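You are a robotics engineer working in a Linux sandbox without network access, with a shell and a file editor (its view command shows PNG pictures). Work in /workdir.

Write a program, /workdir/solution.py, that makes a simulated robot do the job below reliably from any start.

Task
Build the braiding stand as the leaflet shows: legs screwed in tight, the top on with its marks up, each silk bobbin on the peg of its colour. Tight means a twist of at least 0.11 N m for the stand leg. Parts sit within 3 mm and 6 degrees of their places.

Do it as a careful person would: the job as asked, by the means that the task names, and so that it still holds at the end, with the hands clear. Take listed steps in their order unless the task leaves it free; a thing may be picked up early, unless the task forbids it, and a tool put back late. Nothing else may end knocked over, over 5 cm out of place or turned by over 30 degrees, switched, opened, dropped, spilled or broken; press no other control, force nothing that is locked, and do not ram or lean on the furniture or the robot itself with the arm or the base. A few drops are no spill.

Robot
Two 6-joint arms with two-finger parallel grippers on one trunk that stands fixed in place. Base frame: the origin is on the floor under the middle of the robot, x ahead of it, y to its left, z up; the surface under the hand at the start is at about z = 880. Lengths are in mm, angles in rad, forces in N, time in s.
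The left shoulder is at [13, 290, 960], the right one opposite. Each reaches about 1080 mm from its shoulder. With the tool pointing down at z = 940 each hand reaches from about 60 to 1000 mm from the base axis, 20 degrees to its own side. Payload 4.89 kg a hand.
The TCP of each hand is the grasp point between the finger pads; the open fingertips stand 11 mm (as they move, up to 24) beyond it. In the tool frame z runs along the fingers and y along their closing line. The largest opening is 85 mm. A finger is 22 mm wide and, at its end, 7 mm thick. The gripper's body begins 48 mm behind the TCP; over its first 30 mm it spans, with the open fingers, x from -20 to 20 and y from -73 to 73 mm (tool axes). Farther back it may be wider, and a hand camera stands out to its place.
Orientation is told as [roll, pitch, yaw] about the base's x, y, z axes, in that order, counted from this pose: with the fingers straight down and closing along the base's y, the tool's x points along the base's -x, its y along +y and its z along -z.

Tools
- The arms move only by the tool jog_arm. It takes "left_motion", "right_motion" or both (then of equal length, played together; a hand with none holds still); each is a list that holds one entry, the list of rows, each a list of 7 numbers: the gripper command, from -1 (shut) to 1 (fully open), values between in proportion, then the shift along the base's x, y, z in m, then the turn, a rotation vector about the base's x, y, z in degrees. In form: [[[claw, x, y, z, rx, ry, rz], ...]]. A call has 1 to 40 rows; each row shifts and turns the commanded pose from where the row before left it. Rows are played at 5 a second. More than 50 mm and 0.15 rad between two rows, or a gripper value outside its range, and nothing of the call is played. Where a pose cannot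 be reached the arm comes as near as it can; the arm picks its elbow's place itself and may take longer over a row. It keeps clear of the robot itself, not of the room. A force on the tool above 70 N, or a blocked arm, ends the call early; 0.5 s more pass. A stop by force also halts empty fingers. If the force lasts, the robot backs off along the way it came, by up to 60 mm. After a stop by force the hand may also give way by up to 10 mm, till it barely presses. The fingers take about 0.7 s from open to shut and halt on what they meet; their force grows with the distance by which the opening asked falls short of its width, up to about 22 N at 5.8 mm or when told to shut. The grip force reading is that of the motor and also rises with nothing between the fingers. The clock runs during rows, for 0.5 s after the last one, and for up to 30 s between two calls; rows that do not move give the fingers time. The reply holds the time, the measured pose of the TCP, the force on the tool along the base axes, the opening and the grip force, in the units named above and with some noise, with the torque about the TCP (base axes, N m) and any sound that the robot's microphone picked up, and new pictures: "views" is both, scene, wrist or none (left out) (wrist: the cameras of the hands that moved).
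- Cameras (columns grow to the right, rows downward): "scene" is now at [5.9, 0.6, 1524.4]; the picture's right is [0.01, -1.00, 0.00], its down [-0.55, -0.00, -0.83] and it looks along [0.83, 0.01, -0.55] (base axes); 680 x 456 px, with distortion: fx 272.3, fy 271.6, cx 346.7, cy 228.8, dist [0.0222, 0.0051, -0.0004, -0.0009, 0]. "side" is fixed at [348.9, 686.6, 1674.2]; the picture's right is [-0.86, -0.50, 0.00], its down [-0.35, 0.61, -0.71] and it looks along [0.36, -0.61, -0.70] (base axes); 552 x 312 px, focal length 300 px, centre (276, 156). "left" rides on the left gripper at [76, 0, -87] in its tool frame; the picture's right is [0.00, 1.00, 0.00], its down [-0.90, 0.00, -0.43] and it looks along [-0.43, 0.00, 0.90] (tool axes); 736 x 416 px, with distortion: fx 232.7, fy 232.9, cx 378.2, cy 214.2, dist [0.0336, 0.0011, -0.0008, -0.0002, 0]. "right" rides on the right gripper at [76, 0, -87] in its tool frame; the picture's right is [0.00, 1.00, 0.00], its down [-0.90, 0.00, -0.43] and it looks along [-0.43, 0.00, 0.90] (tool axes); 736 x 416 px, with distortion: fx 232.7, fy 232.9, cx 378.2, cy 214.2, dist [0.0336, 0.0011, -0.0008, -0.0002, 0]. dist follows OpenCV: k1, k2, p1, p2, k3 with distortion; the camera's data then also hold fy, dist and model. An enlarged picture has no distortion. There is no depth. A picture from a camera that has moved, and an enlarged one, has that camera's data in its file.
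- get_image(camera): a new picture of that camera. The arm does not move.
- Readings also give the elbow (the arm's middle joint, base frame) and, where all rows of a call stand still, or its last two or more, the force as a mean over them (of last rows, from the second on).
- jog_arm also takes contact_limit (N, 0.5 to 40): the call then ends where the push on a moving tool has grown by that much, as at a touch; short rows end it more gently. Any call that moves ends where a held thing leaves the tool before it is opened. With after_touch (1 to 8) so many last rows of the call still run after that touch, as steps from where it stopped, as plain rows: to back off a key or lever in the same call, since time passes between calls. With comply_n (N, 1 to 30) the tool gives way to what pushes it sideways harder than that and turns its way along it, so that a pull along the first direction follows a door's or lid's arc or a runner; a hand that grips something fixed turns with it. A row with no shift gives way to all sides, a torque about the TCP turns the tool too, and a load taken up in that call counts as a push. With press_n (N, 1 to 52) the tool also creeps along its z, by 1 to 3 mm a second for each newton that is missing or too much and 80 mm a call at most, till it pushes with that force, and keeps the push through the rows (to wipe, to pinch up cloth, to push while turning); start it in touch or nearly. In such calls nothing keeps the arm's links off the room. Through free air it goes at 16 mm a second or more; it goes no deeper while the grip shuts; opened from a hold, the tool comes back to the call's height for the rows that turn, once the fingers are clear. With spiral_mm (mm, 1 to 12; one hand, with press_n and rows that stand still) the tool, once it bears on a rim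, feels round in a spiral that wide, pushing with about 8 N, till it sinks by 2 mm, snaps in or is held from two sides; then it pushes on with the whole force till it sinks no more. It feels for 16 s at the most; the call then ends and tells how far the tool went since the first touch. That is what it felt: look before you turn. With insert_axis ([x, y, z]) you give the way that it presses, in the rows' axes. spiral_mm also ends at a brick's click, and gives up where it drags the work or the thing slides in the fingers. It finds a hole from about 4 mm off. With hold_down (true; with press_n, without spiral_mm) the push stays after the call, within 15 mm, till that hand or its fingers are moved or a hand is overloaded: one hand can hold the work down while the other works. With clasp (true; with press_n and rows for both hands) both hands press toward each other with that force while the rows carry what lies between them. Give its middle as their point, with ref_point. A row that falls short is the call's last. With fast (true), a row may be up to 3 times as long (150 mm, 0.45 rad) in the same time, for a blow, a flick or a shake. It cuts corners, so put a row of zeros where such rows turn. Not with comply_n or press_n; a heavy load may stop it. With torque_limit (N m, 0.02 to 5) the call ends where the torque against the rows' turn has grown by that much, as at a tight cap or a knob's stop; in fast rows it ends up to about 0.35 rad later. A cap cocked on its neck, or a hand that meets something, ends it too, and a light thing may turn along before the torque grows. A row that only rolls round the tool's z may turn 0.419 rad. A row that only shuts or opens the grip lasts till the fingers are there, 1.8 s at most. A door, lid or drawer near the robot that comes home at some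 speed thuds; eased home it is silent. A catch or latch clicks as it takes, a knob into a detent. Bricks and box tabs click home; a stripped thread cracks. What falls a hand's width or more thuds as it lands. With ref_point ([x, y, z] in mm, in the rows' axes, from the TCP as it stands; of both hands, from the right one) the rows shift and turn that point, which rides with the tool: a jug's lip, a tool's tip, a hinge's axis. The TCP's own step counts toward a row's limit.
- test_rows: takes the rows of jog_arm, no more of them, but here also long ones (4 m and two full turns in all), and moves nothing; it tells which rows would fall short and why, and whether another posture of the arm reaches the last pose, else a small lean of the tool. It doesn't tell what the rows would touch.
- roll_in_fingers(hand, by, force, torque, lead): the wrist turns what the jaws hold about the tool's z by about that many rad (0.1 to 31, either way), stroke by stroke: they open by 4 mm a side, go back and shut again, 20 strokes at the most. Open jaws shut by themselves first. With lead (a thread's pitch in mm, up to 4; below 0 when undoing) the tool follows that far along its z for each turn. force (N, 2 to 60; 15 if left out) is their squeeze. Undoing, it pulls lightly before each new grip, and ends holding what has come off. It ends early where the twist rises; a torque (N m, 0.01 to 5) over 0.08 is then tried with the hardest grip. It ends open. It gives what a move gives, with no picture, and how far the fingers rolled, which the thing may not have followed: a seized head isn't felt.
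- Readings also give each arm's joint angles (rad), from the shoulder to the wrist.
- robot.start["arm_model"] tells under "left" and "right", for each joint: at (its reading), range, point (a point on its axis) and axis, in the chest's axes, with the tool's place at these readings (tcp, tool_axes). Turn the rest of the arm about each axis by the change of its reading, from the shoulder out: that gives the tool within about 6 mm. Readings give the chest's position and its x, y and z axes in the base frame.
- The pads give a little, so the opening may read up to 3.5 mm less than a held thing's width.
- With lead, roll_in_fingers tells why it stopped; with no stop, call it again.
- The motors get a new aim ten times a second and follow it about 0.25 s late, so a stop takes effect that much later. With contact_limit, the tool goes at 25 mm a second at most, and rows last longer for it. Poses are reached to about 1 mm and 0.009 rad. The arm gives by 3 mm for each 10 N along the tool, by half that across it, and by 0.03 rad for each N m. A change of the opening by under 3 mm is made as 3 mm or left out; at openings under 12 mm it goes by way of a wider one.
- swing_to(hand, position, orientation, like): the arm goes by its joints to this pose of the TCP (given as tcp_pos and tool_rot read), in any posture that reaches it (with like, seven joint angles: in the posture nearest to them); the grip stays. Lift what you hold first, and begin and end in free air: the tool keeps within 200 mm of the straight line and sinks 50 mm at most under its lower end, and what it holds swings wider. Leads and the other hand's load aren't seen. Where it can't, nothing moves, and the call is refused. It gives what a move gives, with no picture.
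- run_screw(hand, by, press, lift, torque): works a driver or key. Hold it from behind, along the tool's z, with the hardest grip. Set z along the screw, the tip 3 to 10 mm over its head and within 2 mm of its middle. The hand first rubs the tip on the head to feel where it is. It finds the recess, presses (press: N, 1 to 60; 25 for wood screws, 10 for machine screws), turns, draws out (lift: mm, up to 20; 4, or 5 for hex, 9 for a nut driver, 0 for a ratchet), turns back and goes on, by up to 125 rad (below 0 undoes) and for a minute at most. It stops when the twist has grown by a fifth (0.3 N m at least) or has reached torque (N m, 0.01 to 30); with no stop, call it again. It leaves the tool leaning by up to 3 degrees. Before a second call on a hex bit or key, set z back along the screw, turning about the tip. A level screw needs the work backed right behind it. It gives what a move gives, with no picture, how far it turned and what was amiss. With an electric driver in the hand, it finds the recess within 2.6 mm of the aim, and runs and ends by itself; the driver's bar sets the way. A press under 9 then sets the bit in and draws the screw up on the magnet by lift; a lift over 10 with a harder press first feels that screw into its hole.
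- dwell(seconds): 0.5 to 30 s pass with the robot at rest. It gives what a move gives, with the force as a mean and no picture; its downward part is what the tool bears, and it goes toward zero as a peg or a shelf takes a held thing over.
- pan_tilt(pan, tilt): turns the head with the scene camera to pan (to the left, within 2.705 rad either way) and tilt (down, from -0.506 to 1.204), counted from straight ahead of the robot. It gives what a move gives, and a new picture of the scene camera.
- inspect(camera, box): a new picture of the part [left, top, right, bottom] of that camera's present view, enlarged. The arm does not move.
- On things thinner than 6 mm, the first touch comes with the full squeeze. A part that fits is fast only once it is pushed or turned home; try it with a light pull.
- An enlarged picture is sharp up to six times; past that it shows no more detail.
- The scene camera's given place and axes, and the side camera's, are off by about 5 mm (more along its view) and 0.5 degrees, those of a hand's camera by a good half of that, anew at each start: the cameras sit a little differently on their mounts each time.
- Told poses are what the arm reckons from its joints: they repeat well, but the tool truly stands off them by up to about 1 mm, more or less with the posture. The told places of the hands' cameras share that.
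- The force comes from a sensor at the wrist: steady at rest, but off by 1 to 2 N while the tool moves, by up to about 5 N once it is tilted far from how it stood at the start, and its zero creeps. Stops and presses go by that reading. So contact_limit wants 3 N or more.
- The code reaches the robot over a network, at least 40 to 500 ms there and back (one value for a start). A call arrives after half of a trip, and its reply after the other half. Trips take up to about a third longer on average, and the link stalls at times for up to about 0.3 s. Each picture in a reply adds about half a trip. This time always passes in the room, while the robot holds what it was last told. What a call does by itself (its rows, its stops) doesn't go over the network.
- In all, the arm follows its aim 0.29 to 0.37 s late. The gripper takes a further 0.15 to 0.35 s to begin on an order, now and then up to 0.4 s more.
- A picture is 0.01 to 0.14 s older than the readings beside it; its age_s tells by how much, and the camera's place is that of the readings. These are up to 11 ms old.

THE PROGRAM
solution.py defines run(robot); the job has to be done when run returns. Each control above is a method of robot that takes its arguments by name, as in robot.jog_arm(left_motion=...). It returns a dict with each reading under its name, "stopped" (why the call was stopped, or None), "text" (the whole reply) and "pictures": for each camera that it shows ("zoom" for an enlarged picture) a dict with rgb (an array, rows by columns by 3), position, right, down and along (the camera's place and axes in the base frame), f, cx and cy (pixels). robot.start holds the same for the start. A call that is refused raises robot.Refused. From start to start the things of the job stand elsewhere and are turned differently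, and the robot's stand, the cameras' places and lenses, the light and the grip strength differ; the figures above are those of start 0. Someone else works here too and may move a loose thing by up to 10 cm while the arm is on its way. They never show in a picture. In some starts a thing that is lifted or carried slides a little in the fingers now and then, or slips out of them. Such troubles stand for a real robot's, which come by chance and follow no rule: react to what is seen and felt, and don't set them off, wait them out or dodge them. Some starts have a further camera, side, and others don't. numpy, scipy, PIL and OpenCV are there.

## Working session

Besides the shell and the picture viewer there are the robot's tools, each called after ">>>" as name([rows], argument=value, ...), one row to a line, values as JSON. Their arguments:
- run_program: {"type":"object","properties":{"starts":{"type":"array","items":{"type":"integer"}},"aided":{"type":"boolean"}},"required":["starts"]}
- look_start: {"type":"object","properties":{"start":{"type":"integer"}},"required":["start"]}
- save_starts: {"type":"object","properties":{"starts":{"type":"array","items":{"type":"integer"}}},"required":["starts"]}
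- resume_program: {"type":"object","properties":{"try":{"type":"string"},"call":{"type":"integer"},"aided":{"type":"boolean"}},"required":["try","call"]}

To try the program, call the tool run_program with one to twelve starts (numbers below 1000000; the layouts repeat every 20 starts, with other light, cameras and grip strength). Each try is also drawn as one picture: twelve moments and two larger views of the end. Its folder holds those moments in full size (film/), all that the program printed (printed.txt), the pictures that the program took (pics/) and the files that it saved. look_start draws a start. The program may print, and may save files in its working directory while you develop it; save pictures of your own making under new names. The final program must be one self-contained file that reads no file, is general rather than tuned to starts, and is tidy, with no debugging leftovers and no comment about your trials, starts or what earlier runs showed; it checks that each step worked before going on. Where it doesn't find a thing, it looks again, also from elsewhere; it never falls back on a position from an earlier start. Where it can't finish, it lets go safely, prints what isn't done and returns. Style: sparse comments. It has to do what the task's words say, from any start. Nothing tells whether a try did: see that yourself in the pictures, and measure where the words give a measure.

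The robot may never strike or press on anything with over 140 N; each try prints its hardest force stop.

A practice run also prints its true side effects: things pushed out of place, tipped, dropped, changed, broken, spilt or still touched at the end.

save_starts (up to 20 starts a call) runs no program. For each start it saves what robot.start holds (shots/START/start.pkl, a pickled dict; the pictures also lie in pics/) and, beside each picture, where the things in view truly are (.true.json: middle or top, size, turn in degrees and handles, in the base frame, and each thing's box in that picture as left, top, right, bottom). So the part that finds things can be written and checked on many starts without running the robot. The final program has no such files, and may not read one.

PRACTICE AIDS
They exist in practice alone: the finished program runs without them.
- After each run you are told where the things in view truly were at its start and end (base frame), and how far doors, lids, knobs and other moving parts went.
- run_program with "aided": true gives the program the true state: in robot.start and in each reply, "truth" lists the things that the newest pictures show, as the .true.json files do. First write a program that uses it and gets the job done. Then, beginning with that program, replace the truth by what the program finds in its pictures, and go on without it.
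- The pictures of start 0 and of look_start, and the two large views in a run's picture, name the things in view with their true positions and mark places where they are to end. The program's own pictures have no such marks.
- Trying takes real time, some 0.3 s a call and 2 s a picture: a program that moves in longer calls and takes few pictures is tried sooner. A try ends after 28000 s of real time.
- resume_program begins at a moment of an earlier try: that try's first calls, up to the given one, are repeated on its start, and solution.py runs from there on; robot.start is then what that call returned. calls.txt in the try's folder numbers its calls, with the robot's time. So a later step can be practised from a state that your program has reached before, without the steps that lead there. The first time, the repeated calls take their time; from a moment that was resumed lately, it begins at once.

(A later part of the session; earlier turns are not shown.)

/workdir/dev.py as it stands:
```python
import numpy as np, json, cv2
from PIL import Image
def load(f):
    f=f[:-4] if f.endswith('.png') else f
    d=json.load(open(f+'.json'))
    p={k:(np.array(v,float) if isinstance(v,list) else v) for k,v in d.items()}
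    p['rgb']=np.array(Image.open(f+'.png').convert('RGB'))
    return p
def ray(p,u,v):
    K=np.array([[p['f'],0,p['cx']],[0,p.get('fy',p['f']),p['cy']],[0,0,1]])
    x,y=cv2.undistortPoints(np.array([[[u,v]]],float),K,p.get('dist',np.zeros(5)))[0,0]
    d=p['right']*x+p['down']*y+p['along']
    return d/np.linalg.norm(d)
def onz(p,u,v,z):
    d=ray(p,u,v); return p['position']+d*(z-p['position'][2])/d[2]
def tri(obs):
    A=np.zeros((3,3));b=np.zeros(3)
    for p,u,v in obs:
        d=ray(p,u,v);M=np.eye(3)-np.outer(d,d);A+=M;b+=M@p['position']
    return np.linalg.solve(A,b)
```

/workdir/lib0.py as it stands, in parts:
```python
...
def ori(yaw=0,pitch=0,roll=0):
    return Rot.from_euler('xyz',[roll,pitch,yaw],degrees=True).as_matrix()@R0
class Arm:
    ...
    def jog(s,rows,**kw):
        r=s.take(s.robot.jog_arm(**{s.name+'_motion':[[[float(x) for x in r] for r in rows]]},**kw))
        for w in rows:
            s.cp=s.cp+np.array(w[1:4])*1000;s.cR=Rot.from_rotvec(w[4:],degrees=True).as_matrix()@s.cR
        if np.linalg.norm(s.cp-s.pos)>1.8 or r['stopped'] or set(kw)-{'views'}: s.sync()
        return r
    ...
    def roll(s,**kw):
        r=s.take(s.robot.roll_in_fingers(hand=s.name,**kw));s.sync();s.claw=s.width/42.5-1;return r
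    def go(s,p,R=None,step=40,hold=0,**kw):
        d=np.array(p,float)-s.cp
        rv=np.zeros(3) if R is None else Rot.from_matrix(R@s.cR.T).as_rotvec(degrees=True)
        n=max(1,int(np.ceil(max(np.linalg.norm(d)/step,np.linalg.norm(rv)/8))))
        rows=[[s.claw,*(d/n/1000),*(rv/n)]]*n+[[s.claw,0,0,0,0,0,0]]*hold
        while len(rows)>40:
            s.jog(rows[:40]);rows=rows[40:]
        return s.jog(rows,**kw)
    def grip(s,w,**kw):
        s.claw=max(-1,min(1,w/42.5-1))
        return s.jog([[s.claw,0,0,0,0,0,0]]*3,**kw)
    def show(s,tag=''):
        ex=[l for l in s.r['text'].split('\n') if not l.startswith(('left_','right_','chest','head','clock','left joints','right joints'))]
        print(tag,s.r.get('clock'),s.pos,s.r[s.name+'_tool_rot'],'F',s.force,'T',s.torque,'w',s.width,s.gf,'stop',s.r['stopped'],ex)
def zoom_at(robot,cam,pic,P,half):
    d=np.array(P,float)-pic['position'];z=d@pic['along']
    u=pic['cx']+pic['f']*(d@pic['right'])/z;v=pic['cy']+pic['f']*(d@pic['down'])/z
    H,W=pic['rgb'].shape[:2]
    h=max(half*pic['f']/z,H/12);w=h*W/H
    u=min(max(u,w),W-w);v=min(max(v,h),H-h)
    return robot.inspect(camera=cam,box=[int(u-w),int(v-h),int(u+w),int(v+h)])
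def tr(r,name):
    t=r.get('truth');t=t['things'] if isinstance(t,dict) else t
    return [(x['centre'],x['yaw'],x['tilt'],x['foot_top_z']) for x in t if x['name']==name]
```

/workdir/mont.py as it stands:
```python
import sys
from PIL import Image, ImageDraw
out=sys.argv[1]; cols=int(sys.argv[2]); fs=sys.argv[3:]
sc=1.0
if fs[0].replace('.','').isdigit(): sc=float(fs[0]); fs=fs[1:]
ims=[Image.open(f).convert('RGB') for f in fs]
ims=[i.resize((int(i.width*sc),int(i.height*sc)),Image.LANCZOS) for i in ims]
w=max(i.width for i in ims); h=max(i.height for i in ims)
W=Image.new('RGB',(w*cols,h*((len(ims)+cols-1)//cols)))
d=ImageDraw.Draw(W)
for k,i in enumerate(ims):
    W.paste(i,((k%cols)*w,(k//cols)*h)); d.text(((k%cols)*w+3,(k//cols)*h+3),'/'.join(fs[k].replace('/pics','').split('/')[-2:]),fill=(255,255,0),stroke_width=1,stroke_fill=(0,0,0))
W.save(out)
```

>>> run_program(starts=[0], aided=true)

```text
start 0: the program ran to its end; ended at 224 s after 45 calls; force stops 0; side effects: none; picture: runs/005_start0/film.png
truly, at the start (base frame, mm): round stand top middle [704.0, 359.0, 901.0], turned -34.0 degrees; silk bobbin middle [783.0, -13.0, 912.0], turned -179.0 degrees; silk bobbin middle [640.0, -279.0, 912.0], turned -85.0 degrees; silk bobbin middle [787.0, -111.0, 912.0], turned -89.0 degrees; silk bobbin middle [745.0, 103.0, 912.0], turned -61.0 degrees; stand leg middle [770.0, -175.0, 988.0], turned -90.0 degrees; stand leg middle [770.0, -235.0, 988.0], turned -90.0 degrees; stand leg middle [770.0, -295.0, 988.0], turned -90.0 degrees; stand leg middle [770.0, -355.0, 988.0], turned -90.0 degrees; braiding stand base middle [602.0, 15.0, 917.0], turned -90.0 degrees; braiding stand board middle [670.0, 15.0, 895.0], turned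 -90.0 degrees
truly, at the end (base frame, mm): round stand top middle [704.0, 359.0, 901.0], turned -34.0 degrees; silk bobbin middle [783.0, -13.0, 912.0], turned -179.0 degrees; silk bobbin middle [640.0, -279.0, 912.0], turned -85.0 degrees; silk bobbin middle [787.0, -111.0, 912.0], turned -89.0 degrees; silk bobbin middle [745.0, 103.0, 912.0], turned -61.0 degrees; stand leg middle [644.0, 50.0, 994.0], turned -86.0 degrees; stand leg middle [556.0, -49.0, 928.0], turned 169.0 degrees; stand leg middle [770.0, -295.0, 988.0], turned -90.0 degrees; stand leg middle [770.0, -355.0, 988.0], turned -90.0 degrees; braiding stand base middle [609.0, 11.0, 917.0], turned -87.0 degrees; braiding stand board middle [670.0, 15.0, 895.0], turned -90.0 degrees; leaflet middle [930.0, -128.0, 1013.0], turned -90.0 degrees; rubber stamp middle [470.0, 660.0, 919.0], turned -90.0 degrees; repair ticket middle [370.0, 660.0, 881.0], turned -90.0 degrees
truly, parts that move: packing table top center drawer slides from 0 (shut) to 288 (open) mm: 0 at the start, 0 to 0 on the way, 0 at the end
ight_grip_force', 'right_joint angles', 'right_elbow', 'chest position', 'chest axes', 'head pan, tilt', 'fingers rolled', 'strokes', 'truth', 'pictures'])
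[([644.0, 50.0, 994.0], -86.0, 0, [906.0, 1082.0]), ([556.0, -49.0, 928.0], 169.0, 90, [913.0, 943.0]), ([770.0, -295.0, 988.0], -90.0, 0, [900.0, 1076.0]), ([770.0, -355.0, 988.0], -90.0, 0, [900.0, 1076.0])]
roll 215.6 [ 567.7   52.6 1054. ] [-0.004, 0.011, 1.042] F [-0.9 -0.2  0.8] T [ 0.02 -0.12  0.01] w 0.0 18.3 stop the jaws are shut, and hold nothing ['fingers rolled: 0.0', 'strokes: 0', 'stopped: the jaws are shut, and hold nothing']
dict_keys(['stopped', 'text', 'clock', 'left_tcp_pos', 'left_tool_rot', 'left_force', 'left_mean force', 'left_torque', 'left_grip_width', 'left_grip_force', 'left_joint angles', 'left_elbow', 'right_tcp_pos', 'right_tool_rot', 'right_force', 'right_mean force', 'right_torque', 'right_grip_width', 'right_grip_force', 'right_joint angles', 'right_elbow', 'chest position', 'chest axes', 'head pan, tilt', 'fingers rolled', 'strokes', 'truth', 'pictures'])
[([644.0, 50.0, 994.0], -86.0, 0, [906.0, 1082.0]), ([556.0, -49.0, 928.0], 169.0, 90, [913.0, 943.0]), ([770.0, -295.0, 988.0], -90.0, 0, [900.0, 1076.0]), ([770.0, -355.0, 988.0], -90.0, 0, [900.0, 1076.0])]
roll 218.3 [ 567.7   52.6 1054. ] [-0.004, 0.011, 1.042] F [-0.7 -0.5  0.6] T [ 0.08 -0.09  0.01] w 0.0 17.8 stop the jaws are shut, and hold nothing ['fingers rolled: 0.0', 'strokes: 0', 'stopped: the jaws are shut, and hold nothing']
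dict_keys(['stopped', 'text', 'clock', 'left_tcp_pos', 'left_tool_rot', 'left_force', 'left_mean force', 'left_torque', 'left_grip_width', 'left_grip_force', 'left_joint angles', 'left_elbow', 'right_tcp_pos', 'right_tool_rot', 'right_force', 'right_mean force', 'right_torque', 'right_grip_width', 'right_grip_force', 'right_joint angles', 'right_elbow', 'chest position', 'chest axes', 'head pan, tilt', 'fingers rolled', 'strokes', 'truth', 'pictures'])
[([644.0, 50.0, 994.0], -86.0, 0, [906.0, 1082.0]), ([556.0, -49.0, 928.0], 169.0, 90, [913.0, 943.0]), ([770.0, -295.0, 988.0], -90.0, 0, [900.0, 1076.0]), ([770.0, -355.0, 988.0], -90.0, 0, [900.0, 1076.0])]
 222.4 [ 567.8   52.6 1134. ] [-0.004, 0.011, 1.042] F [-0.8 -0.6 -0.5] T [ 0.07 -0.1  -0.01] w 44.2 0.2 stop None []
[([644.0, 50.0, 994.0], -86.0, 0, [906.0, 1082.0]), ([556.0, -49.0, 928.0], 169.0, 90, [913.0, 943.0]), ([770.0, -295.0, 988.0], -90.0, 0, [900.0, 1076.0]), ([770.0, -355.0, 988.0], -90.0, 0, [900.0, 1076.0])]
```

```bash
cd /workdir; cat $(ls -d runs/*|tail -1)/printed.txt
```

```text
grip 11.0 [ 770.3 -175.5 1044.6] [0.0, 0.0, 0.0] F [ 0.1 -0.5  0.7] T [0.03 0.04 0.  ] w 24.0 22.0 stop None []
above 16.6 [ 639.3   51.7 1061.9] [0.0, 0.0, 0.0] F [ 0.  -0.2 -0.2] T [0.03 0.   0.  ] w 24.0 21.8 stop None []
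[([639.0, 52.0, 1005.0], -90.0, 0, [917.0, 1093.0]), ([770.0, -235.0, 988.0], -90.0, 0, [900.0, 1076.0]), ([770.0, -295.0, 988.0], -90.0, 0, [900.0, 1076.0]), ([770.0, -355.0, 988.0], -90.0, 0, [900.0, 1076.0])]
spiral 34.6 [ 644.1   49.9 1053.8] [0.002, -0.003, 0.0] F [-0.6  0.   8.1] T [ 0.05 -0.02  0.01] w 24.0 22.1 stop None ['the right tool went since the first touch: [5.0, -2.3, -1.9]']
[([644.0, 50.0, 999.0], -90.0, 0, [911.0, 1087.0]), ([770.0, -235.0, 988.0], -90.0, 0, [900.0, 1076.0]), ([770.0, -295.0, 988.0], -90.0, 0, [900.0, 1076.0]), ([770.0, -355.0, 988.0], -90.0, 0, [900.0, 1076.0])]
dict_keys(['stopped', 'text', 'clock', 'left_tcp_pos', 'left_tool_rot', 'left_force', 'left_mean force', 'left_torque', 'left_grip_width', 'left_grip_force', 'left_joint angles', 'left_elbow', 'right_tcp_pos', 'right_tool_rot', 'right_force', 'right_mean force', 'right_torque', 'right_grip_width', 'right_grip_force', 'right_joint angles', 'right_elbow', "right joints allow a turn about the tool's z of", 'the right tool went since the first touch', 'chest position', 'chest axes', 'head pan, tilt', 'truth', 'pictures'])
roll 97.3 [ 643.9   49.4 1051.8] [0.007, -0.004, -2.094] F [ 0.1 -0.6 -0.2] T [ 0.08  0.04 -0.02] w 35.5 0.1 stop None ['fingers rolled: 17.802', 'strokes: 7']
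dict_keys(['stopped', 'text', 'clock', 'left_tcp_pos', 'left_tool_rot', 'left_force', 'left_mean force', 'left_torque', 'left_grip_width', 'left_grip_force', 'left_joint angles', 'left_elbow', 'right_tcp_pos', 'right_tool_rot', 'right_force', 'right_mean force', 'right_torque', 'right_grip_width', 'right_grip_force', 'right_joint angles', 'right_elbow', 'chest position', 'chest axes', 'head pan, tilt', 'fingers rolled', 'strokes', 'truth', 'pictures'])
[([644.0, 50.0, 996.0], -29.0, 0, [908.0, 1084.0]), ([770.0, -235.0, 988.0], -90.0, 0, [900.0, 1076.0]), ([770.0, -295.0, 988.0], -90.0, 0, [900.0, 1076.0]), ([770.0, -355.0, 988.0], -90.0, 0, [900.0, 1076.0])]
roll 142.8 [ 644.2   49.7 1050.9] [-0.003, -0.001, 0.88] F [-0.4 -0.2 -0.4] T [ 0.02 -0.04  0.  ] w 35.8 0.0 stop the twist at the wrist rose to the torque asked for ['fingers rolled: 7.138', 'strokes: 5', 'stopped: the twist at the wrist rose to the torque asked for']
dict_keys(['stopped', 'text', 'clock', 'left_tcp_pos', 'left_tool_rot', 'left_force', 'left_mean force', 'left_torque', 'left_grip_width', 'left_grip_force', 'left_joint angles', 'left_elbow', 'right_tcp_pos', 'right_tool_rot', 'right_force', 'right_mean force', 'right_torque', 'right_grip_width', 'right_grip_force', 'right_joint angles', 'right_elbow', 'chest position', 'chest axes', 'head pan, tilt', 'fingers rolled', 'strokes', 'truth', 'pictures'])
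[([644.0, 50.0, 994.0], -86.0, 0, [906.0, 1082.0]), ([770.0, -235.0, 988.0], -90.0, 0, [900.0, 1076.0]), ([770.0, -295.0, 988.0], -90.0, 0, [900.0, 1076.0]), ([770.0, -355.0, 988.0], -90.0, 0, [900.0, 1076.0])]
 146.8 [ 644.2   49.7 1131.6] [-0.003, -0.001, 0.88] F [-0.4 -0.6 -0.7] T [ 0.08 -0.04  0.01] w 44.5 0.1 stop None []
[([644.0, 50.0, 994.0], -86.0, 0, [906.0, 1082.0]), ([770.0, -235.0, 988.0], -90.0, 0, [900.0, 1076.0]), ([770.0, -295.0, 988.0], -90.0, 0, [900.0, 1076.0]), ([770.0, -355.0, 988.0], -90.0, 0, [900.0, 1076.0])]
grip 154.3 [ 770.4 -234.8 1044.7] [0.0, -0.002, -0.003] F [-0.4 -0.4  0.4] T [ 0.04 -0.05  0.03] w 24.0 21.6 stop None []
above 160.3 [ 566.8   50.2 1061.1] [0.0, -0.002, -0.003] F [ 0.1 -0.3 -0.4] T [0.03 0.03 0.01] w 24.0 21.8 stop None []
[([644.0, 50.0, 994.0], -86.0, 0, [906.0, 1082.0]), ([566.0, 50.0, 1004.0], -90.0, 0, [916.0, 1092.0]), ([770.0, -295.0, 988.0], -90.0, 0, [900.0, 1076.0]), ([770.0, -355.0, 988.0], -90.0, 0, [900.0, 1076.0])]
spiral 178.1 [ 566.3   50.8 1057.7] [-0.002, -0.004, -0.017] F [ 0.4 -1.5  7.9] T [-0.08 -0.01 -0.01] w 23.0 21.8 stop None ['the right tool went since the first touch: [-0.2, 0.5, -3.0]']
[([644.0, 50.0, 994.0], -86.0, 0, [906.0, 1082.0]), ([566.0, 51.0, 1004.0], -78.0, 0, [916.0, 1092.0]), ([770.0, -295.0, 988.0], -90.0, 0, [900.0, 1076.0]), ([770.0, -355.0, 988.0], -90.0, 0, [900.0, 1076.0])]
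dict_keys(['stopped', 'text', 'clock', 'left_tcp_pos', 'left_tool_rot', 'left_force', 'left_mean force', 'left_torque', 'left_grip_width', 'left_grip_force', 'left_joint angles', 'left_elbow', 'right_tcp_pos', 'right_tool_rot', 'right_force', 'right_mean force', 'right_torque', 'right_grip_width', 'right_grip_force', 'right_joint angles', 'right_elbow', "right joints allow a turn about the tool's z of", 'the right tool went since the first touch', 'chest position', 'chest axes', 'head pan, tilt', 'truth', 'pictures'])
roll 210.1 [ 567.7   52.6 1054. ] [-0.004, 0.011, 1.042] F [-0.5 -0.3  0.6] T [ 0.05 -0.06  0.01] w 0.0 17.7 stop the grip shut on nothing ['fingers rolled: 5.236', 'strokes: 3', 'stopped: the grip shut on nothing']
dict_keys(['stopped', 'text', 'clock', 'left_tcp_pos', 'left_tool_rot', 'left_force', 'left_mean force', 'left_torque', 'left_grip_width', 'left_grip_force', 'left_joint angles', 'left_elbow', 'right_tcp_pos', 'right_tool_rot', 'right_force', 'right_mean force', 'right_torque', 'right_grip_width', 'right_grip_force', 'right_joint angles', 'right_elbow', 'chest position', 'chest axes', 'head pan, tilt', 'fingers rolled', 'strokes', 'truth', 'pictures'])
[([644.0, 50.0, 994.0], -86.0, 0, [906.0, 1082.0]), ([556.0, -49.0, 928.0], 169.0, 90, [913.0, 943.0]), ([770.0, -295.0, 988.0], -90.0, 0, [900.0, 1076.0]), ([770.0, -355.0, 988.0], -90.0, 0, [900.0, 1076.0])]
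roll 212.8 [ 567.7   52.6 1054. ] [-0.004, 0.011, 1.042] F [-0.5 -0.2  0.6] T [ 0.03 -0.07  0.01] w 0.0 17.9 stop the jaws are shut, and hold nothing ['fingers rolled: 0.0', 'strokes: 0', 'stopped: the jaws are shut, and hold nothing']
dict_keys(['stopped', 'text', 'clock', 'left_tcp_pos', 'left_tool_rot', 'left_force', 'left_mean force', 'left_torque', 'left_grip_width', 'left_grip_force', 'left_joint angles', 'left_elbow', 'right_tcp_pos', 'right_tool_rot', 'right_force', 'right_mean force', 'right_torque', 'right_grip_width', 'right_grip_force', 'right_joint angles', 'right_elbow', 'chest position', 'chest axes', 'head pan, tilt', 'fingers rolled', 'strokes', 'truth', 'pictures'])
[([644.0, 50.0, 994.0], -86.0, 0, [906.0, 1082.0]), ([556.0, -49.0, 928.0], 169.0, 90, [913.0, 943.0]), ([770.0, -295.0, 988.0], -90.0, 0, [900.0, 1076.0]), ([770.0, -355.0, 988.0], -90.0, 0, [900.0, 1076.0])]
roll 215.6 [ 567.7   52.6 1054. ] [-0.004, 0.011, 1.042] F [-0.9 -0.2  0.8] T [ 0.02 -0.12  0.01] w 0.0 18.3 stop the jaws are shut, and hold nothing ['fingers rolled: 0.0', 'strokes: 0', 'stopped: the jaws are shut, and hold nothing']
dict_keys(['stopped', 'text', 'clock', 'left_tcp_pos', 'left_tool_rot', 'left_force', 'left_mean force', 'left_torque', 'left_grip_width', 'left_grip_force', 'left_joint angles', 'left_elbow', 'right_tcp_pos', 'right_tool_rot', 'right_force', 'right_mean force', 'right_torque', 'right_grip_width', 'right_grip_force', 'right_joint angles', 'right_elbow', 'chest position', 'chest axes', 'head pan, tilt', 'fingers rolled', 'strokes', 'truth', 'pictures'])
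[([644.0, 50.0, 994.0], -86.0, 0, [906.0, 1082.0]), ([556.0, -49.0, 928.0], 169.0, 90, [913.0, 943.0]), ([770.0, -295.0, 988.0], -90.0, 0, [900.0, 1076.0]), ([770.0, -355.0, 988.0], -90.0, 0, [900.0, 1076.0])]
roll 218.3 [ 567.7   52.6 1054. ] [-0.004, 0.011, 1.042] F [-0.7 -0.5  0.6] T [ 0.08 -0.09  0.01] w 0.0 17.8 stop the jaws are shut, and hold nothing ['fingers rolled: 0.0', 'strokes: 0', 'stopped: the jaws are shut, and hold nothing']
dict_keys(['stopped', 'text', 'clock', 'left_tcp_pos', 'left_tool_rot', 'left_force', 'left_mean force', 'left_torque', 'left_grip_width', 'left_grip_force', 'left_joint angles', 'left_elbow', 'right_tcp_pos', 'right_tool_rot', 'right_force', 'right_mean force', 'right_torque', 'right_grip_width', 'right_grip_force', 'right_joint angles', 'right_elbow', 'chest position', 'chest axes', 'head pan, tilt', 'fingers rolled', 'strokes', 'truth', 'pictures'])
[([644.0, 50.0, 994.0], -86.0, 0, [906.0, 1082.0]), ([556.0, -49.0, 928.0], 169.0, 90, [913.0, 943.0]), ([770.0, -295.0, 988.0], -90.0, 0, [900.0, 1076.0]), ([770.0, -355.0, 988.0], -90.0, 0, [900.0, 1076.0])]
 222.4 [ 567.8   52.6 1134. ] [-0.004, 0.011, 1.042] F [-0.8 -0.6 -0.5] T [ 0.07 -0.1  -0.01] w 44.2 0.2 stop None []
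[([644.0, 50.0, 994.0], -86.0, 0, [906.0, 1082.0]), ([556.0, -49.0, 928.0], 169.0, 90, [913.0, 943.0]), ([770.0, -295.0, 988.0], -90.0, 0, [900.0, 1076.0]), ([770.0, -355.0, 988.0], -90.0, 0, [900.0, 1076.0])]
```

```bash
cd /workdir; stat -c '%y %n' runs/005_start0/solution.py runs/005_start0/film.png solution.py runs/005_start0/pics/000_left.png
cat lib0.py > solution.py; cat >> solution.py <<'E'
def lean(az,tilt,flip=False):
    # wrist leans toward azimuth az by tilt; camera on the lean side unless flip
    Rz=Rot.from_euler('z',az-180,degrees=True).as_matrix()
    R=Rz@ori(pitch=-tilt)
    return R@np.diag([-1,-1,1]) if flip else R
def run(robot):
    st=robot.start
    L=Arm(robot,'left',st);A=Arm(robot,'right',st)
    L.go([560,200,1100]);L.grip(0)
    R=lean(90,35)
    L.go([602,15+112+14,980],R);L.go([602,15+112+14,940],R,step=10,hold=2);L.show('pre')
    r=L.jog([[-1,0,0,0,0,0,0]]*10,press_n=20,hold_down=True,insert_axis=[0,0,-1],views='both');L.show('hold');print(tr(r,'braiding stand base'))
    A.go([602,-175,1150]);A.grip(44)
    for i,(y,h,tq) in enumerate([(-175,(639,-22),0.2),(-235,(565,-22),0.3),(-295,(639,52),0.5),(-355,(565,52),0.16)]):
        A.go([770,y,1130],ori());A.go([770,y,1045],step=20,hold=1)
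        A.grip(0);A.show('grip')
        A.go([770,y,1110],step=20);
        A.go([690,-100,1110]);A.go([*h,1110]) if i<2 else (A.go([690,-100,1250]),A.go([*h,1250]))
        for off in ([(2.5,0),(2,0),(1.5,0),(1,0),(0,0)] if i==0 else [(0,2.5),(0,2),(0,1.5),(0,1),(0,0)] if i==1 else [(3,1)] if i==2 else [(0,0)]):
            r=A.go([h[0]+off[0],h[1]+off[1],1066],ori(),step=20,hold=2,views='wrist');A.show('above');print(tr(r,'stand leg')[i])
            r=A.jog([[-1,0,0,-0.002,0,0,0]]*8,contact_limit=4,views='wrist');A.show('touch');print(tr(r,'stand leg')[i])
            if A.pos[2]<1057.5: break
            if i==2:
                r=A.jog([[A.claw,0,0,0,0,0,0]]*3,press_n=8,spiral_mm=5,views='wrist');A.show('spiral');print(tr(r,'stand leg')[i])
                break
            A.go(A.pos+[0,0,6],step=5)
        r=robot.get_image(camera='left')
        zoom_at(robot,'left',r['pictures']['left'],[*h,930],30)
        for k in range(4):
            r=A.roll(by=31,lead=1.25,torque=tq,force=15);A.show('roll')
            r=robot.get_image(camera='right');print(tr(r,'stand leg')[i],tr(r,'braiding stand base'),A.r['left_force'],A.r['left_tcp_pos'])
            if A.r['stopped']: break
        A.grip(44);A.go(A.pos+[0,0,80],step=20)
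        r=A.go(A.pos+[0,-100,0],ori(),views='both')
    r=A.go([602,-100,1150],lean(-90,60),views='wrist')
    zoom_at(robot,'right',r['pictures']['right'],[602,200,1020],130)
    r=A.go([450,-50,1050],lean(-135,60),views='both')
    zoom_at(robot,'right',r['pictures']['right'],[602,200,1020],130)
    zoom_at(robot,'scene',r['pictures']['scene'],[602,200,1020],130)
    zoom_at(robot,'side',r['pictures']['scene'],[602,200,1020],130)
E
```

```text
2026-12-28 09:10:47.129396234 +0000 runs/005_start0/solution.py
1970-01-01 00:00:00.000000000 +0000 runs/005_start0/film.png
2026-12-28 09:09:52.405567249 +0000 solution.py
1970-01-01 00:00:00.000000000 +0000 runs/005_start0/pics/000_left.png
```

>>> run_program(starts=[0], aided=true)

```text
start 0: the program ran to its end; ended at 585 s after 87 calls; force stops 0; side effects: braid base is still touched; picture: runs/006_start0/film.png
truly, at the start (base frame, mm): round stand top middle [704.0, 359.0, 901.0], turned -34.0 degrees; silk bobbin middle [783.0, -13.0, 912.0], turned -179.0 degrees; silk bobbin middle [640.0, -279.0, 912.0], turned -85.0 degrees; silk bobbin middle [787.0, -111.0, 912.0], turned -89.0 degrees; silk bobbin middle [745.0, 103.0, 912.0], turned -61.0 degrees; stand leg middle [770.0, -175.0, 988.0], turned -90.0 degrees; stand leg middle [770.0, -235.0, 988.0], turned -90.0 degrees; stand leg middle [770.0, -295.0, 988.0], turned -90.0 degrees; stand leg middle [770.0, -355.0, 988.0], turned -90.0 degrees; braiding stand base middle [602.0, 15.0, 917.0], turned -90.0 degrees; braiding stand board middle [670.0, 15.0, 895.0], turned -90.0 degrees
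truly, at the end (base frame, mm): round stand top middle [705.0, 359.0, 901.0], turned -34.0 degrees; silk bobbin middle [783.0, -13.0, 912.0], turned -179.0 degrees; silk bobbin middle [640.0, -279.0, 912.0], turned -85.0 degrees; silk bobbin middle [787.0, -111.0, 912.0], turned -89.0 degrees; silk bobbin middle [745.0, 103.0, 912.0], turned -61.0 degrees; stand leg middle [641.0, -22.0, 994.0], turned -89.0 degrees; stand leg middle [567.0, -22.0, 994.0], turned -88.0 degrees; stand leg middle [640.0, 52.0, 994.0], turned -97.0 degrees; stand leg middle [566.0, 52.0, 994.0], turned -89.0 degrees; braiding stand base middle [603.0, 15.0, 917.0], turned -90.0 degrees; braiding stand board middle [670.0, 15.0, 895.0], turned -90.0 degrees; paste dauber middle [850.0, 270.0, 909.0], turned 90.0 degrees; packing table top center drawer middle [491.0, 0.0, 677.0], slid to 0.0 (shut 0.0, open 288.0); paste pot middle [860.0, 350.0, 894.0], turned -90.0 degrees; leaflet middle [930.0, -128.0, 1013.0], turned -90.0 degrees
truly, parts that move: packing table top center drawer slides from 0 (shut) to 288 (open) mm: 0 at the start, 0 to 0 on the way, 0 at the end
1004.0], -90.0, 0, [916.0, 1092.0])
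spiral 318.5 [ 637.2   54.5 1057.2] [-0.01, 0.002, 0.005] F [-1.5 -3.7  6.9] T [-0.25  0.08 -0.01] w 23.0 21.5 stop None ['the right tool went since the first touch: [-4.6, 1.6, -3.5]']
([639.0, 53.0, 1004.0], -75.0, 3, [915.0, 1092.0])
roll 381.8 [ 640.1   52.2 1050.7] [0.007, -0.002, -2.085] F [-0.5  0.1 -0.3] T [-0.02 -0.06 -0.01] w 35.2 0.0 stop None ['fingers rolled: 17.802', 'strokes: 7']
([640.0, 52.0, 996.0], -14.0, 0, [908.0, 1084.0]) [([603.0, 15.0, 917.0], -90.0, 0, [892.0, 942.0])] [-0.8, -0.1, 20.2] [603.1, 141.4, 941.8]
roll 439.0 [ 640.9   52.3 1049.4] [0.0, 0.0, 0.681] F [-0.2 -0.4 -0.2] T [ 0.05 -0.01  0.  ] w 35.2 0.0 stop it turns too hard, or the strokes slip, at about 0.32 N m ['fingers rolled: 9.582', 'strokes: 6', 'stopped: it turns too hard, or the strokes slip, at about 0.32 N m']
([640.0, 52.0, 994.0], -97.0, 0, [906.0, 1082.0]) [([603.0, 15.0, 917.0], -90.0, 0, [892.0, 942.0])] [-1.1, -0.1, 20.3] [603.1, 141.4, 941.8]
grip 450.8 [ 769.2 -354.3 1045.1] [-0.002, -0.002, 0.002] F [-0.7 -1.4  1.5] T [ 0.03  0.03 -0.01] w 24.0 21.9 stop None []
above 461.0 [ 564.    52.1 1066.2] [0.002, -0.002, 0.002] F [-0.6 -0.3 -0.2] T [ 0.04 -0.06  0.  ] w 24.0 22.3 stop None []
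([565.0, 52.0, 1009.0], -90.0, 0, [921.0, 1097.0])
touch 463.1 [ 564.6   51.9 1056.2] [0.002, -0.004, 0.002] F [ 0.5 -0.2  0.2] T [ 0.07 -0.13  0.01] w 24.0 21.9 stop stopped in row 7 (right hand): the force on the tool changed by as much as was asked; the commanded pose now lies on the row's line, as far along as the tool got ["stopped in row 7 (right hand): the force on the tool changed by as much as was asked; the commanded pose now lies on the row's line, as far along as the tool got"]
([566.0, 52.0, 999.0], -90.0, 0, [911.0, 1087.0])
roll 526.1 [ 566.2   51.8 1052.5] [0.002, 0.01, -2.096] F [-0.7  0.  -0.2] T [ 0.   -0.09 -0.01] w 35.5 0.0 stop None ['fingers rolled: 17.802', 'strokes: 7']
([566.0, 52.0, 995.0], -30.0, 0, [907.0, 1083.0]) [([603.0, 15.0, 917.0], -90.0, 0, [892.0, 942.0])] [-0.8, 0.4, 20.3] [603.1, 141.4, 941.8]
roll 571.9 [ 566.3   51.4 1051.9] [-0.002, -0.014, 0.812] F [-0.6 -0.2 -0.2] T [ 0.02 -0.08  0.  ] w 35.8 0.0 stop the twist at the wrist rose to the torque asked for ['fingers rolled: 7.138', 'strokes: 5', 'stopped: the twist at the wrist rose to the torque asked for']
([566.0, 52.0, 994.0], -89.0, 0, [906.0, 1082.0]) [([603.0, 15.0, 917.0], -90.0, 0, [892.0, 942.0])] [-0.7, 0.4, 20.4] [603.1, 141.4, 941.8]
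```

```bash
cd /workdir; cat $(ls -d runs/*|tail -1)/printed.txt
```

```text
pre 9.2 [602.2 141.5 942. ] [0.004, -0.613, -1.574] F [0.4 0.7 4.4] T [-0.09 -0.12  0.05] w 0.0 11.4 stop None []
hold 12.0 [602.2 141.6 941.9] [0.003, -0.619, -1.576] F [-5.   0.7 20.5] T [-0.26  0.02  0.03] w 0.0 12.2 stop None []
[([602.0, 15.0, 917.0], -90.0, 0, [892.0, 942.0])]
grip 21.3 [ 769.3 -175.3 1045.8] [0.0, -0.005, 0.002] F [ 1.1 -0.2  1.5] T [0.04 0.02 0.  ] w 24.0 21.7 stop None []
above 28.2 [ 641.4  -22.4 1065.4] [0.002, -0.003, 0.002] F [-0.1 -0.4 -0.2] T [ 0.05 -0.01  0.  ] w 24.0 21.8 stop None []
([642.0, -22.0, 1008.0], -90.0, 0, [920.0, 1096.0])
touch 29.9 [ 642.2  -22.9 1061.7] [0.0, -0.003, 0.0] F [-0.2 -0.1 -0.5] T [-0.02 -0.03 -0.01] w 24.0 21.9 stop stopped in row 5 (right hand): the force on the tool changed by as much as was asked; the commanded pose now lies on the row's line, as far along as the tool got ["stopped in row 5 (right hand): the force on the tool changed by as much as was asked; the commanded pose now lies on the row's line, as far along as the tool got"]
([643.0, -23.0, 1004.0], -90.0, 0, [916.0, 1092.0])
above 32.6 [ 640.7  -21.2 1065.9] [0.0, 0.005, 0.0] F [ 0.2  0.  -0.6] T [0.   0.04 0.  ] w 24.0 21.8 stop None []
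([641.0, -21.0, 1008.0], -90.0, 1, [920.0, 1096.0])
touch 34.7 [ 640.   -22.  1056.6] [0.002, 0.005, 0.0] F [-2.2 -0.2 -0.5] T [-0.02  0.04  0.01] w 24.0 21.7 stop stopped in row 7 (right hand): the force on the tool changed by as much as was asked; the commanded pose now lies on the row's line, as far along as the tool got ["stopped in row 7 (right hand): the force on the tool changed by as much as was asked; the commanded pose now lies on the row's line, as far along as the tool got"]
([640.0, -22.0, 999.0], -90.0, 0, [911.0, 1087.0])
roll 97.8 [ 639.8  -22.1 1054.6] [0.004, 0.019, -2.271] F [-0.3 -0.4 -0.2] T [ 0.04 -0.02  0.  ] w 35.5 0.0 stop None ['fingers rolled: 17.977', 'strokes: 7']
([640.0, -22.0, 995.0], -40.0, 0, [907.0, 1083.0]) [([603.0, 15.0, 917.0], -90.0, 0, [892.0, 942.0])] [-3.4, -0.3, 20.2] [602.6, 141.4, 941.9]
roll 143.9 [ 640.3  -22.  1054.9] [-0.002, -0.014, 0.724] F [-0.4 -0.2 -0.2] T [ 0.02 -0.05  0.  ] w 36.5 0.1 stop the twist at the wrist rose to the torque asked for ['fingers rolled: 7.138', 'strokes: 5', 'stopped: the twist at the wrist rose to the torque asked for']
([640.0, -22.0, 994.0], -90.0, 0, [906.0, 1082.0]) [([603.0, 15.0, 917.0], -90.0, 0, [892.0, 942.0])] [-3.3, -0.3, 19.9] [602.7, 141.4, 941.9]
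grip 156.1 [ 769.2 -234.1 1044.3] [-0.003, -0.005, 0.002] F [ 0.  -0.2  0.2] T [0.01 0.01 0.01] w 24.0 21.6 stop None []
above 163.5 [ 566.4  -20.2 1066.1] [-0.002, 0.003, 0.002] F [-0.3  0.1 -0.5] T [ 0.   -0.02  0.  ] w 24.0 21.9 stop None []
([568.0, -21.0, 1010.0], -90.0, 1, [922.0, 1098.0])
touch 165.7 [ 566.2  -21.8 1054.8] [-0.004, 0.005, 0.002] F [-2.6 -4.   0. ] T [0.05 0.   0.  ] w 24.0 22.1 stop stopped in row 7 (right hand): the force on the tool changed by as much as was asked; the commanded pose now lies on the row's line, as far along as the tool got ["stopped in row 7 (right hand): the force on the tool changed by as much as was asked; the commanded pose now lies on the row's line, as far along as the tool got"]
([567.0, -22.0, 999.0], -87.0, 0, [911.0, 1087.0])
roll 230.6 [ 566.9  -22.9 1052.5] [0.005, 0.019, -2.103] F [-0.2 -0.2  0.2] T [ 0.01 -0.02  0.01] w 35.5 0.0 stop None ['fingers rolled: 17.802', 'strokes: 7']
([567.0, -22.0, 995.0], -26.0, 0, [907.0, 1083.0]) [([603.0, 15.0, 917.0], -90.0, 0, [892.0, 942.0])] [-1.2, -0.1, 19.9] [603.0, 141.3, 941.8]
roll 277.6 [ 565.5  -21.8 1051.6] [0.003, -0.005, -0.546] F [-0.3 -0.3  0. ] T [ 0.04 -0.04  0.01] w 35.5 0.1 stop the twist at the wrist rose to the torque asked for ['fingers rolled: 7.662', 'strokes: 5', 'stopped: the twist at the wrist rose to the torque asked for']
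([567.0, -22.0, 994.0], -88.0, 0, [906.0, 1082.0]) [([603.0, 15.0, 917.0], -90.0, 0, [892.0, 942.0])] [-1.4, 0.1, 20.3] [603.1, 141.3, 941.8]
grip 289.1 [ 770.2 -295.5 1045. ] [0.001, -0.003, -0.002] F [-0.3 -0.4  0. ] T [ 0.05 -0.02  0.01] w 24.0 21.9 stop None []
above 299.2 [ 642.4   53.5 1066.6] [0.0, -0.003, -0.002] F [-0.4 -0.7  0.4] T [ 0.1  -0.04  0.02] w 24.0 21.6 stop None []
([643.0, 53.0, 1010.0], -90.0, 0, [922.0, 1098.0])
touch 301.0 [ 642.5   52.8 1060.6] [0.0, -0.003, -0.004] F [-0.6  0.1  0. ] T [ 0.   -0.08  0.  ] w 24.0 21.7 stop stopped in row 6 (right hand): the force on the tool changed by as much as was asked; the commanded pose now lies on the row's line, as far along as the tool got ["stopped in row 6 (right hand): the force on the tool changed by as much as was asked; the commanded pose now lies on the row's line, as far along as the tool got"]
([643.0, 53.0, 1004.0], -90.0, 0, [916.0, 1092.0])
spiral 318.5 [ 637.2   54.5 1057.2] [-0.01, 0.002, 0.005] F [-1.5 -3.7  6.9] T [-0.25  0.08 -0.01] w 23.0 21.5 stop None ['the right tool went since the first touch: [-4.6, 1.6, -3.5]']
([639.0, 53.0, 1004.0], -75.0, 3, [915.0, 1092.0])
roll 381.8 [ 640.1   52.2 1050.7] [0.007, -0.002, -2.085] F [-0.5  0.1 -0.3] T [-0.02 -0.06 -0.01] w 35.2 0.0 stop None ['fingers rolled: 17.802', 'strokes: 7']
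([640.0, 52.0, 996.0], -14.0, 0, [908.0, 1084.0]) [([603.0, 15.0, 917.0], -90.0, 0, [892.0, 942.0])] [-0.8, -0.1, 20.2] [603.1, 141.4, 941.8]
roll 439.0 [ 640.9   52.3 1049.4] [0.0, 0.0, 0.681] F [-0.2 -0.4 -0.2] T [ 0.05 -0.01  0.  ] w 35.2 0.0 stop it turns too hard, or the strokes slip, at about 0.32 N m ['fingers rolled: 9.582', 'strokes: 6', 'stopped: it turns too hard, or the strokes slip, at about 0.32 N m']
([640.0, 52.0, 994.0], -97.0, 0, [906.0, 1082.0]) [([603.0, 15.0, 917.0], -90.0, 0, [892.0, 942.0])] [-1.1, -0.1, 20.3] [603.1, 141.4, 941.8]
grip 450.8 [ 769.2 -354.3 1045.1] [-0.002, -0.002, 0.002] F [-0.7 -1.4  1.5] T [ 0.03  0.03 -0.01] w 24.0 21.9 stop None []
above 461.0 [ 564.    52.1 1066.2] [0.002, -0.002, 0.002] F [-0.6 -0.3 -0.2] T [ 0.04 -0.06  0.  ] w 24.0 22.3 stop None []
([565.0, 52.0, 1009.0], -90.0, 0, [921.0, 1097.0])
touch 463.1 [ 564.6   51.9 1056.2] [0.002, -0.004, 0.002] F [ 0.5 -0.2  0.2] T [ 0.07 -0.13  0.01] w 24.0 21.9 stop stopped in row 7 (right hand): the force on the tool changed by as much as was asked; the commanded pose now lies on the row's line, as far along as the tool got ["stopped in row 7 (right hand): the force on the tool changed by as much as was asked; the commanded pose now lies on the row's line, as far along as the tool got"]
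([566.0, 52.0, 999.0], -90.0, 0, [911.0, 1087.0])
roll 526.1 [ 566.2   51.8 1052.5] [0.002, 0.01, -2.096] F [-0.7  0.  -0.2] T [ 0.   -0.09 -0.01] w 35.5 0.0 stop None ['fingers rolled: 17.802', 'strokes: 7']
([566.0, 52.0, 995.0], -30.0, 0, [907.0, 1083.0]) [([603.0, 15.0, 917.0], -90.0, 0, [892.0, 942.0])] [-0.8, 0.4, 20.3] [603.1, 141.4, 941.8]
roll 571.9 [ 566.3   51.4 1051.9] [-0.002, -0.014, 0.812] F [-0.6 -0.2 -0.2] T [ 0.02 -0.08  0.  ] w 35.8 0.0 stop the twist at the wrist rose to the torque asked for ['fingers rolled: 7.138', 'strokes: 5', 'stopped: the twist at the wrist rose to the torque asked for']
([566.0, 52.0, 994.0], -89.0, 0, [906.0, 1082.0]) [([603.0, 15.0, 917.0], -90.0, 0, [892.0, 942.0])] [-0.7, 0.4, 20.4] [603.1, 141.4, 941.8]
```

```bash
cd /workdir; stat -c '%y %n' runs/*/solution.py runs/006_start0/* runs/006_start0 solution.py lib0.py mont.py dev.py v/*; ls /tmp/bash_jobs*/ -lt --time-style=full-iso| head -20; ls runs/006_start0/pics/*.png | wc -l;  P=runs/006_start0/pics; python3 mont.py v/a.png 2 $(ls $P/*zoom.png | tail -5) $(ls $P/*right.png | tail -1)
```

```text
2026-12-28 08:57:04.254798767 +0000 runs/002_start0/solution.py
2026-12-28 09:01:12.501417433 +0000 runs/003_start0/solution.py
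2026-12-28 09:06:37.815891708 +0000 runs/004_start0/solution.py
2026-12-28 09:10:47.129396234 +0000 runs/005_start0/solution.py
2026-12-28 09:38:30.922496925 +0000 runs/006_start0/solution.py
1970-01-01 00:00:00.000000000 +0000 runs/006_start0/calls.txt
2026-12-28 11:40:58.529659553 +0000 runs/006_start0/film
1970-01-01 00:00:00.000000000 +0000 runs/006_start0/film.png
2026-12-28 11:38:24.150182554 +0000 runs/006_start0/pics
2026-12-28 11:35:54.237645006 +0000 runs/006_start0/printed.txt
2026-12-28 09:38:30.922496925 +0000 runs/006_start0/solution.py
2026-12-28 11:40:58.545659553 +0000 runs/006_start0
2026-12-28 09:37:28.512576587 +0000 solution.py
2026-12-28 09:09:52.397372797 +0000 lib0.py
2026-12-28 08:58:51.361194533 +0000 mont.py
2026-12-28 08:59:42.390762888 +0000 dev.py
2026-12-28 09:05:13.861212819 +0000 v/a.png
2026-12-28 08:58:54.829194699 +0000 v/b.png
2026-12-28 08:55:37.401185261 +0000 v/m0.png
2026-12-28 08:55:38.397185308 +0000 v/m1.png
total 4
drwx------ 2 agent agent 4096 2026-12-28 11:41:40.227662551 +0000 f8d1af997eea
48
```

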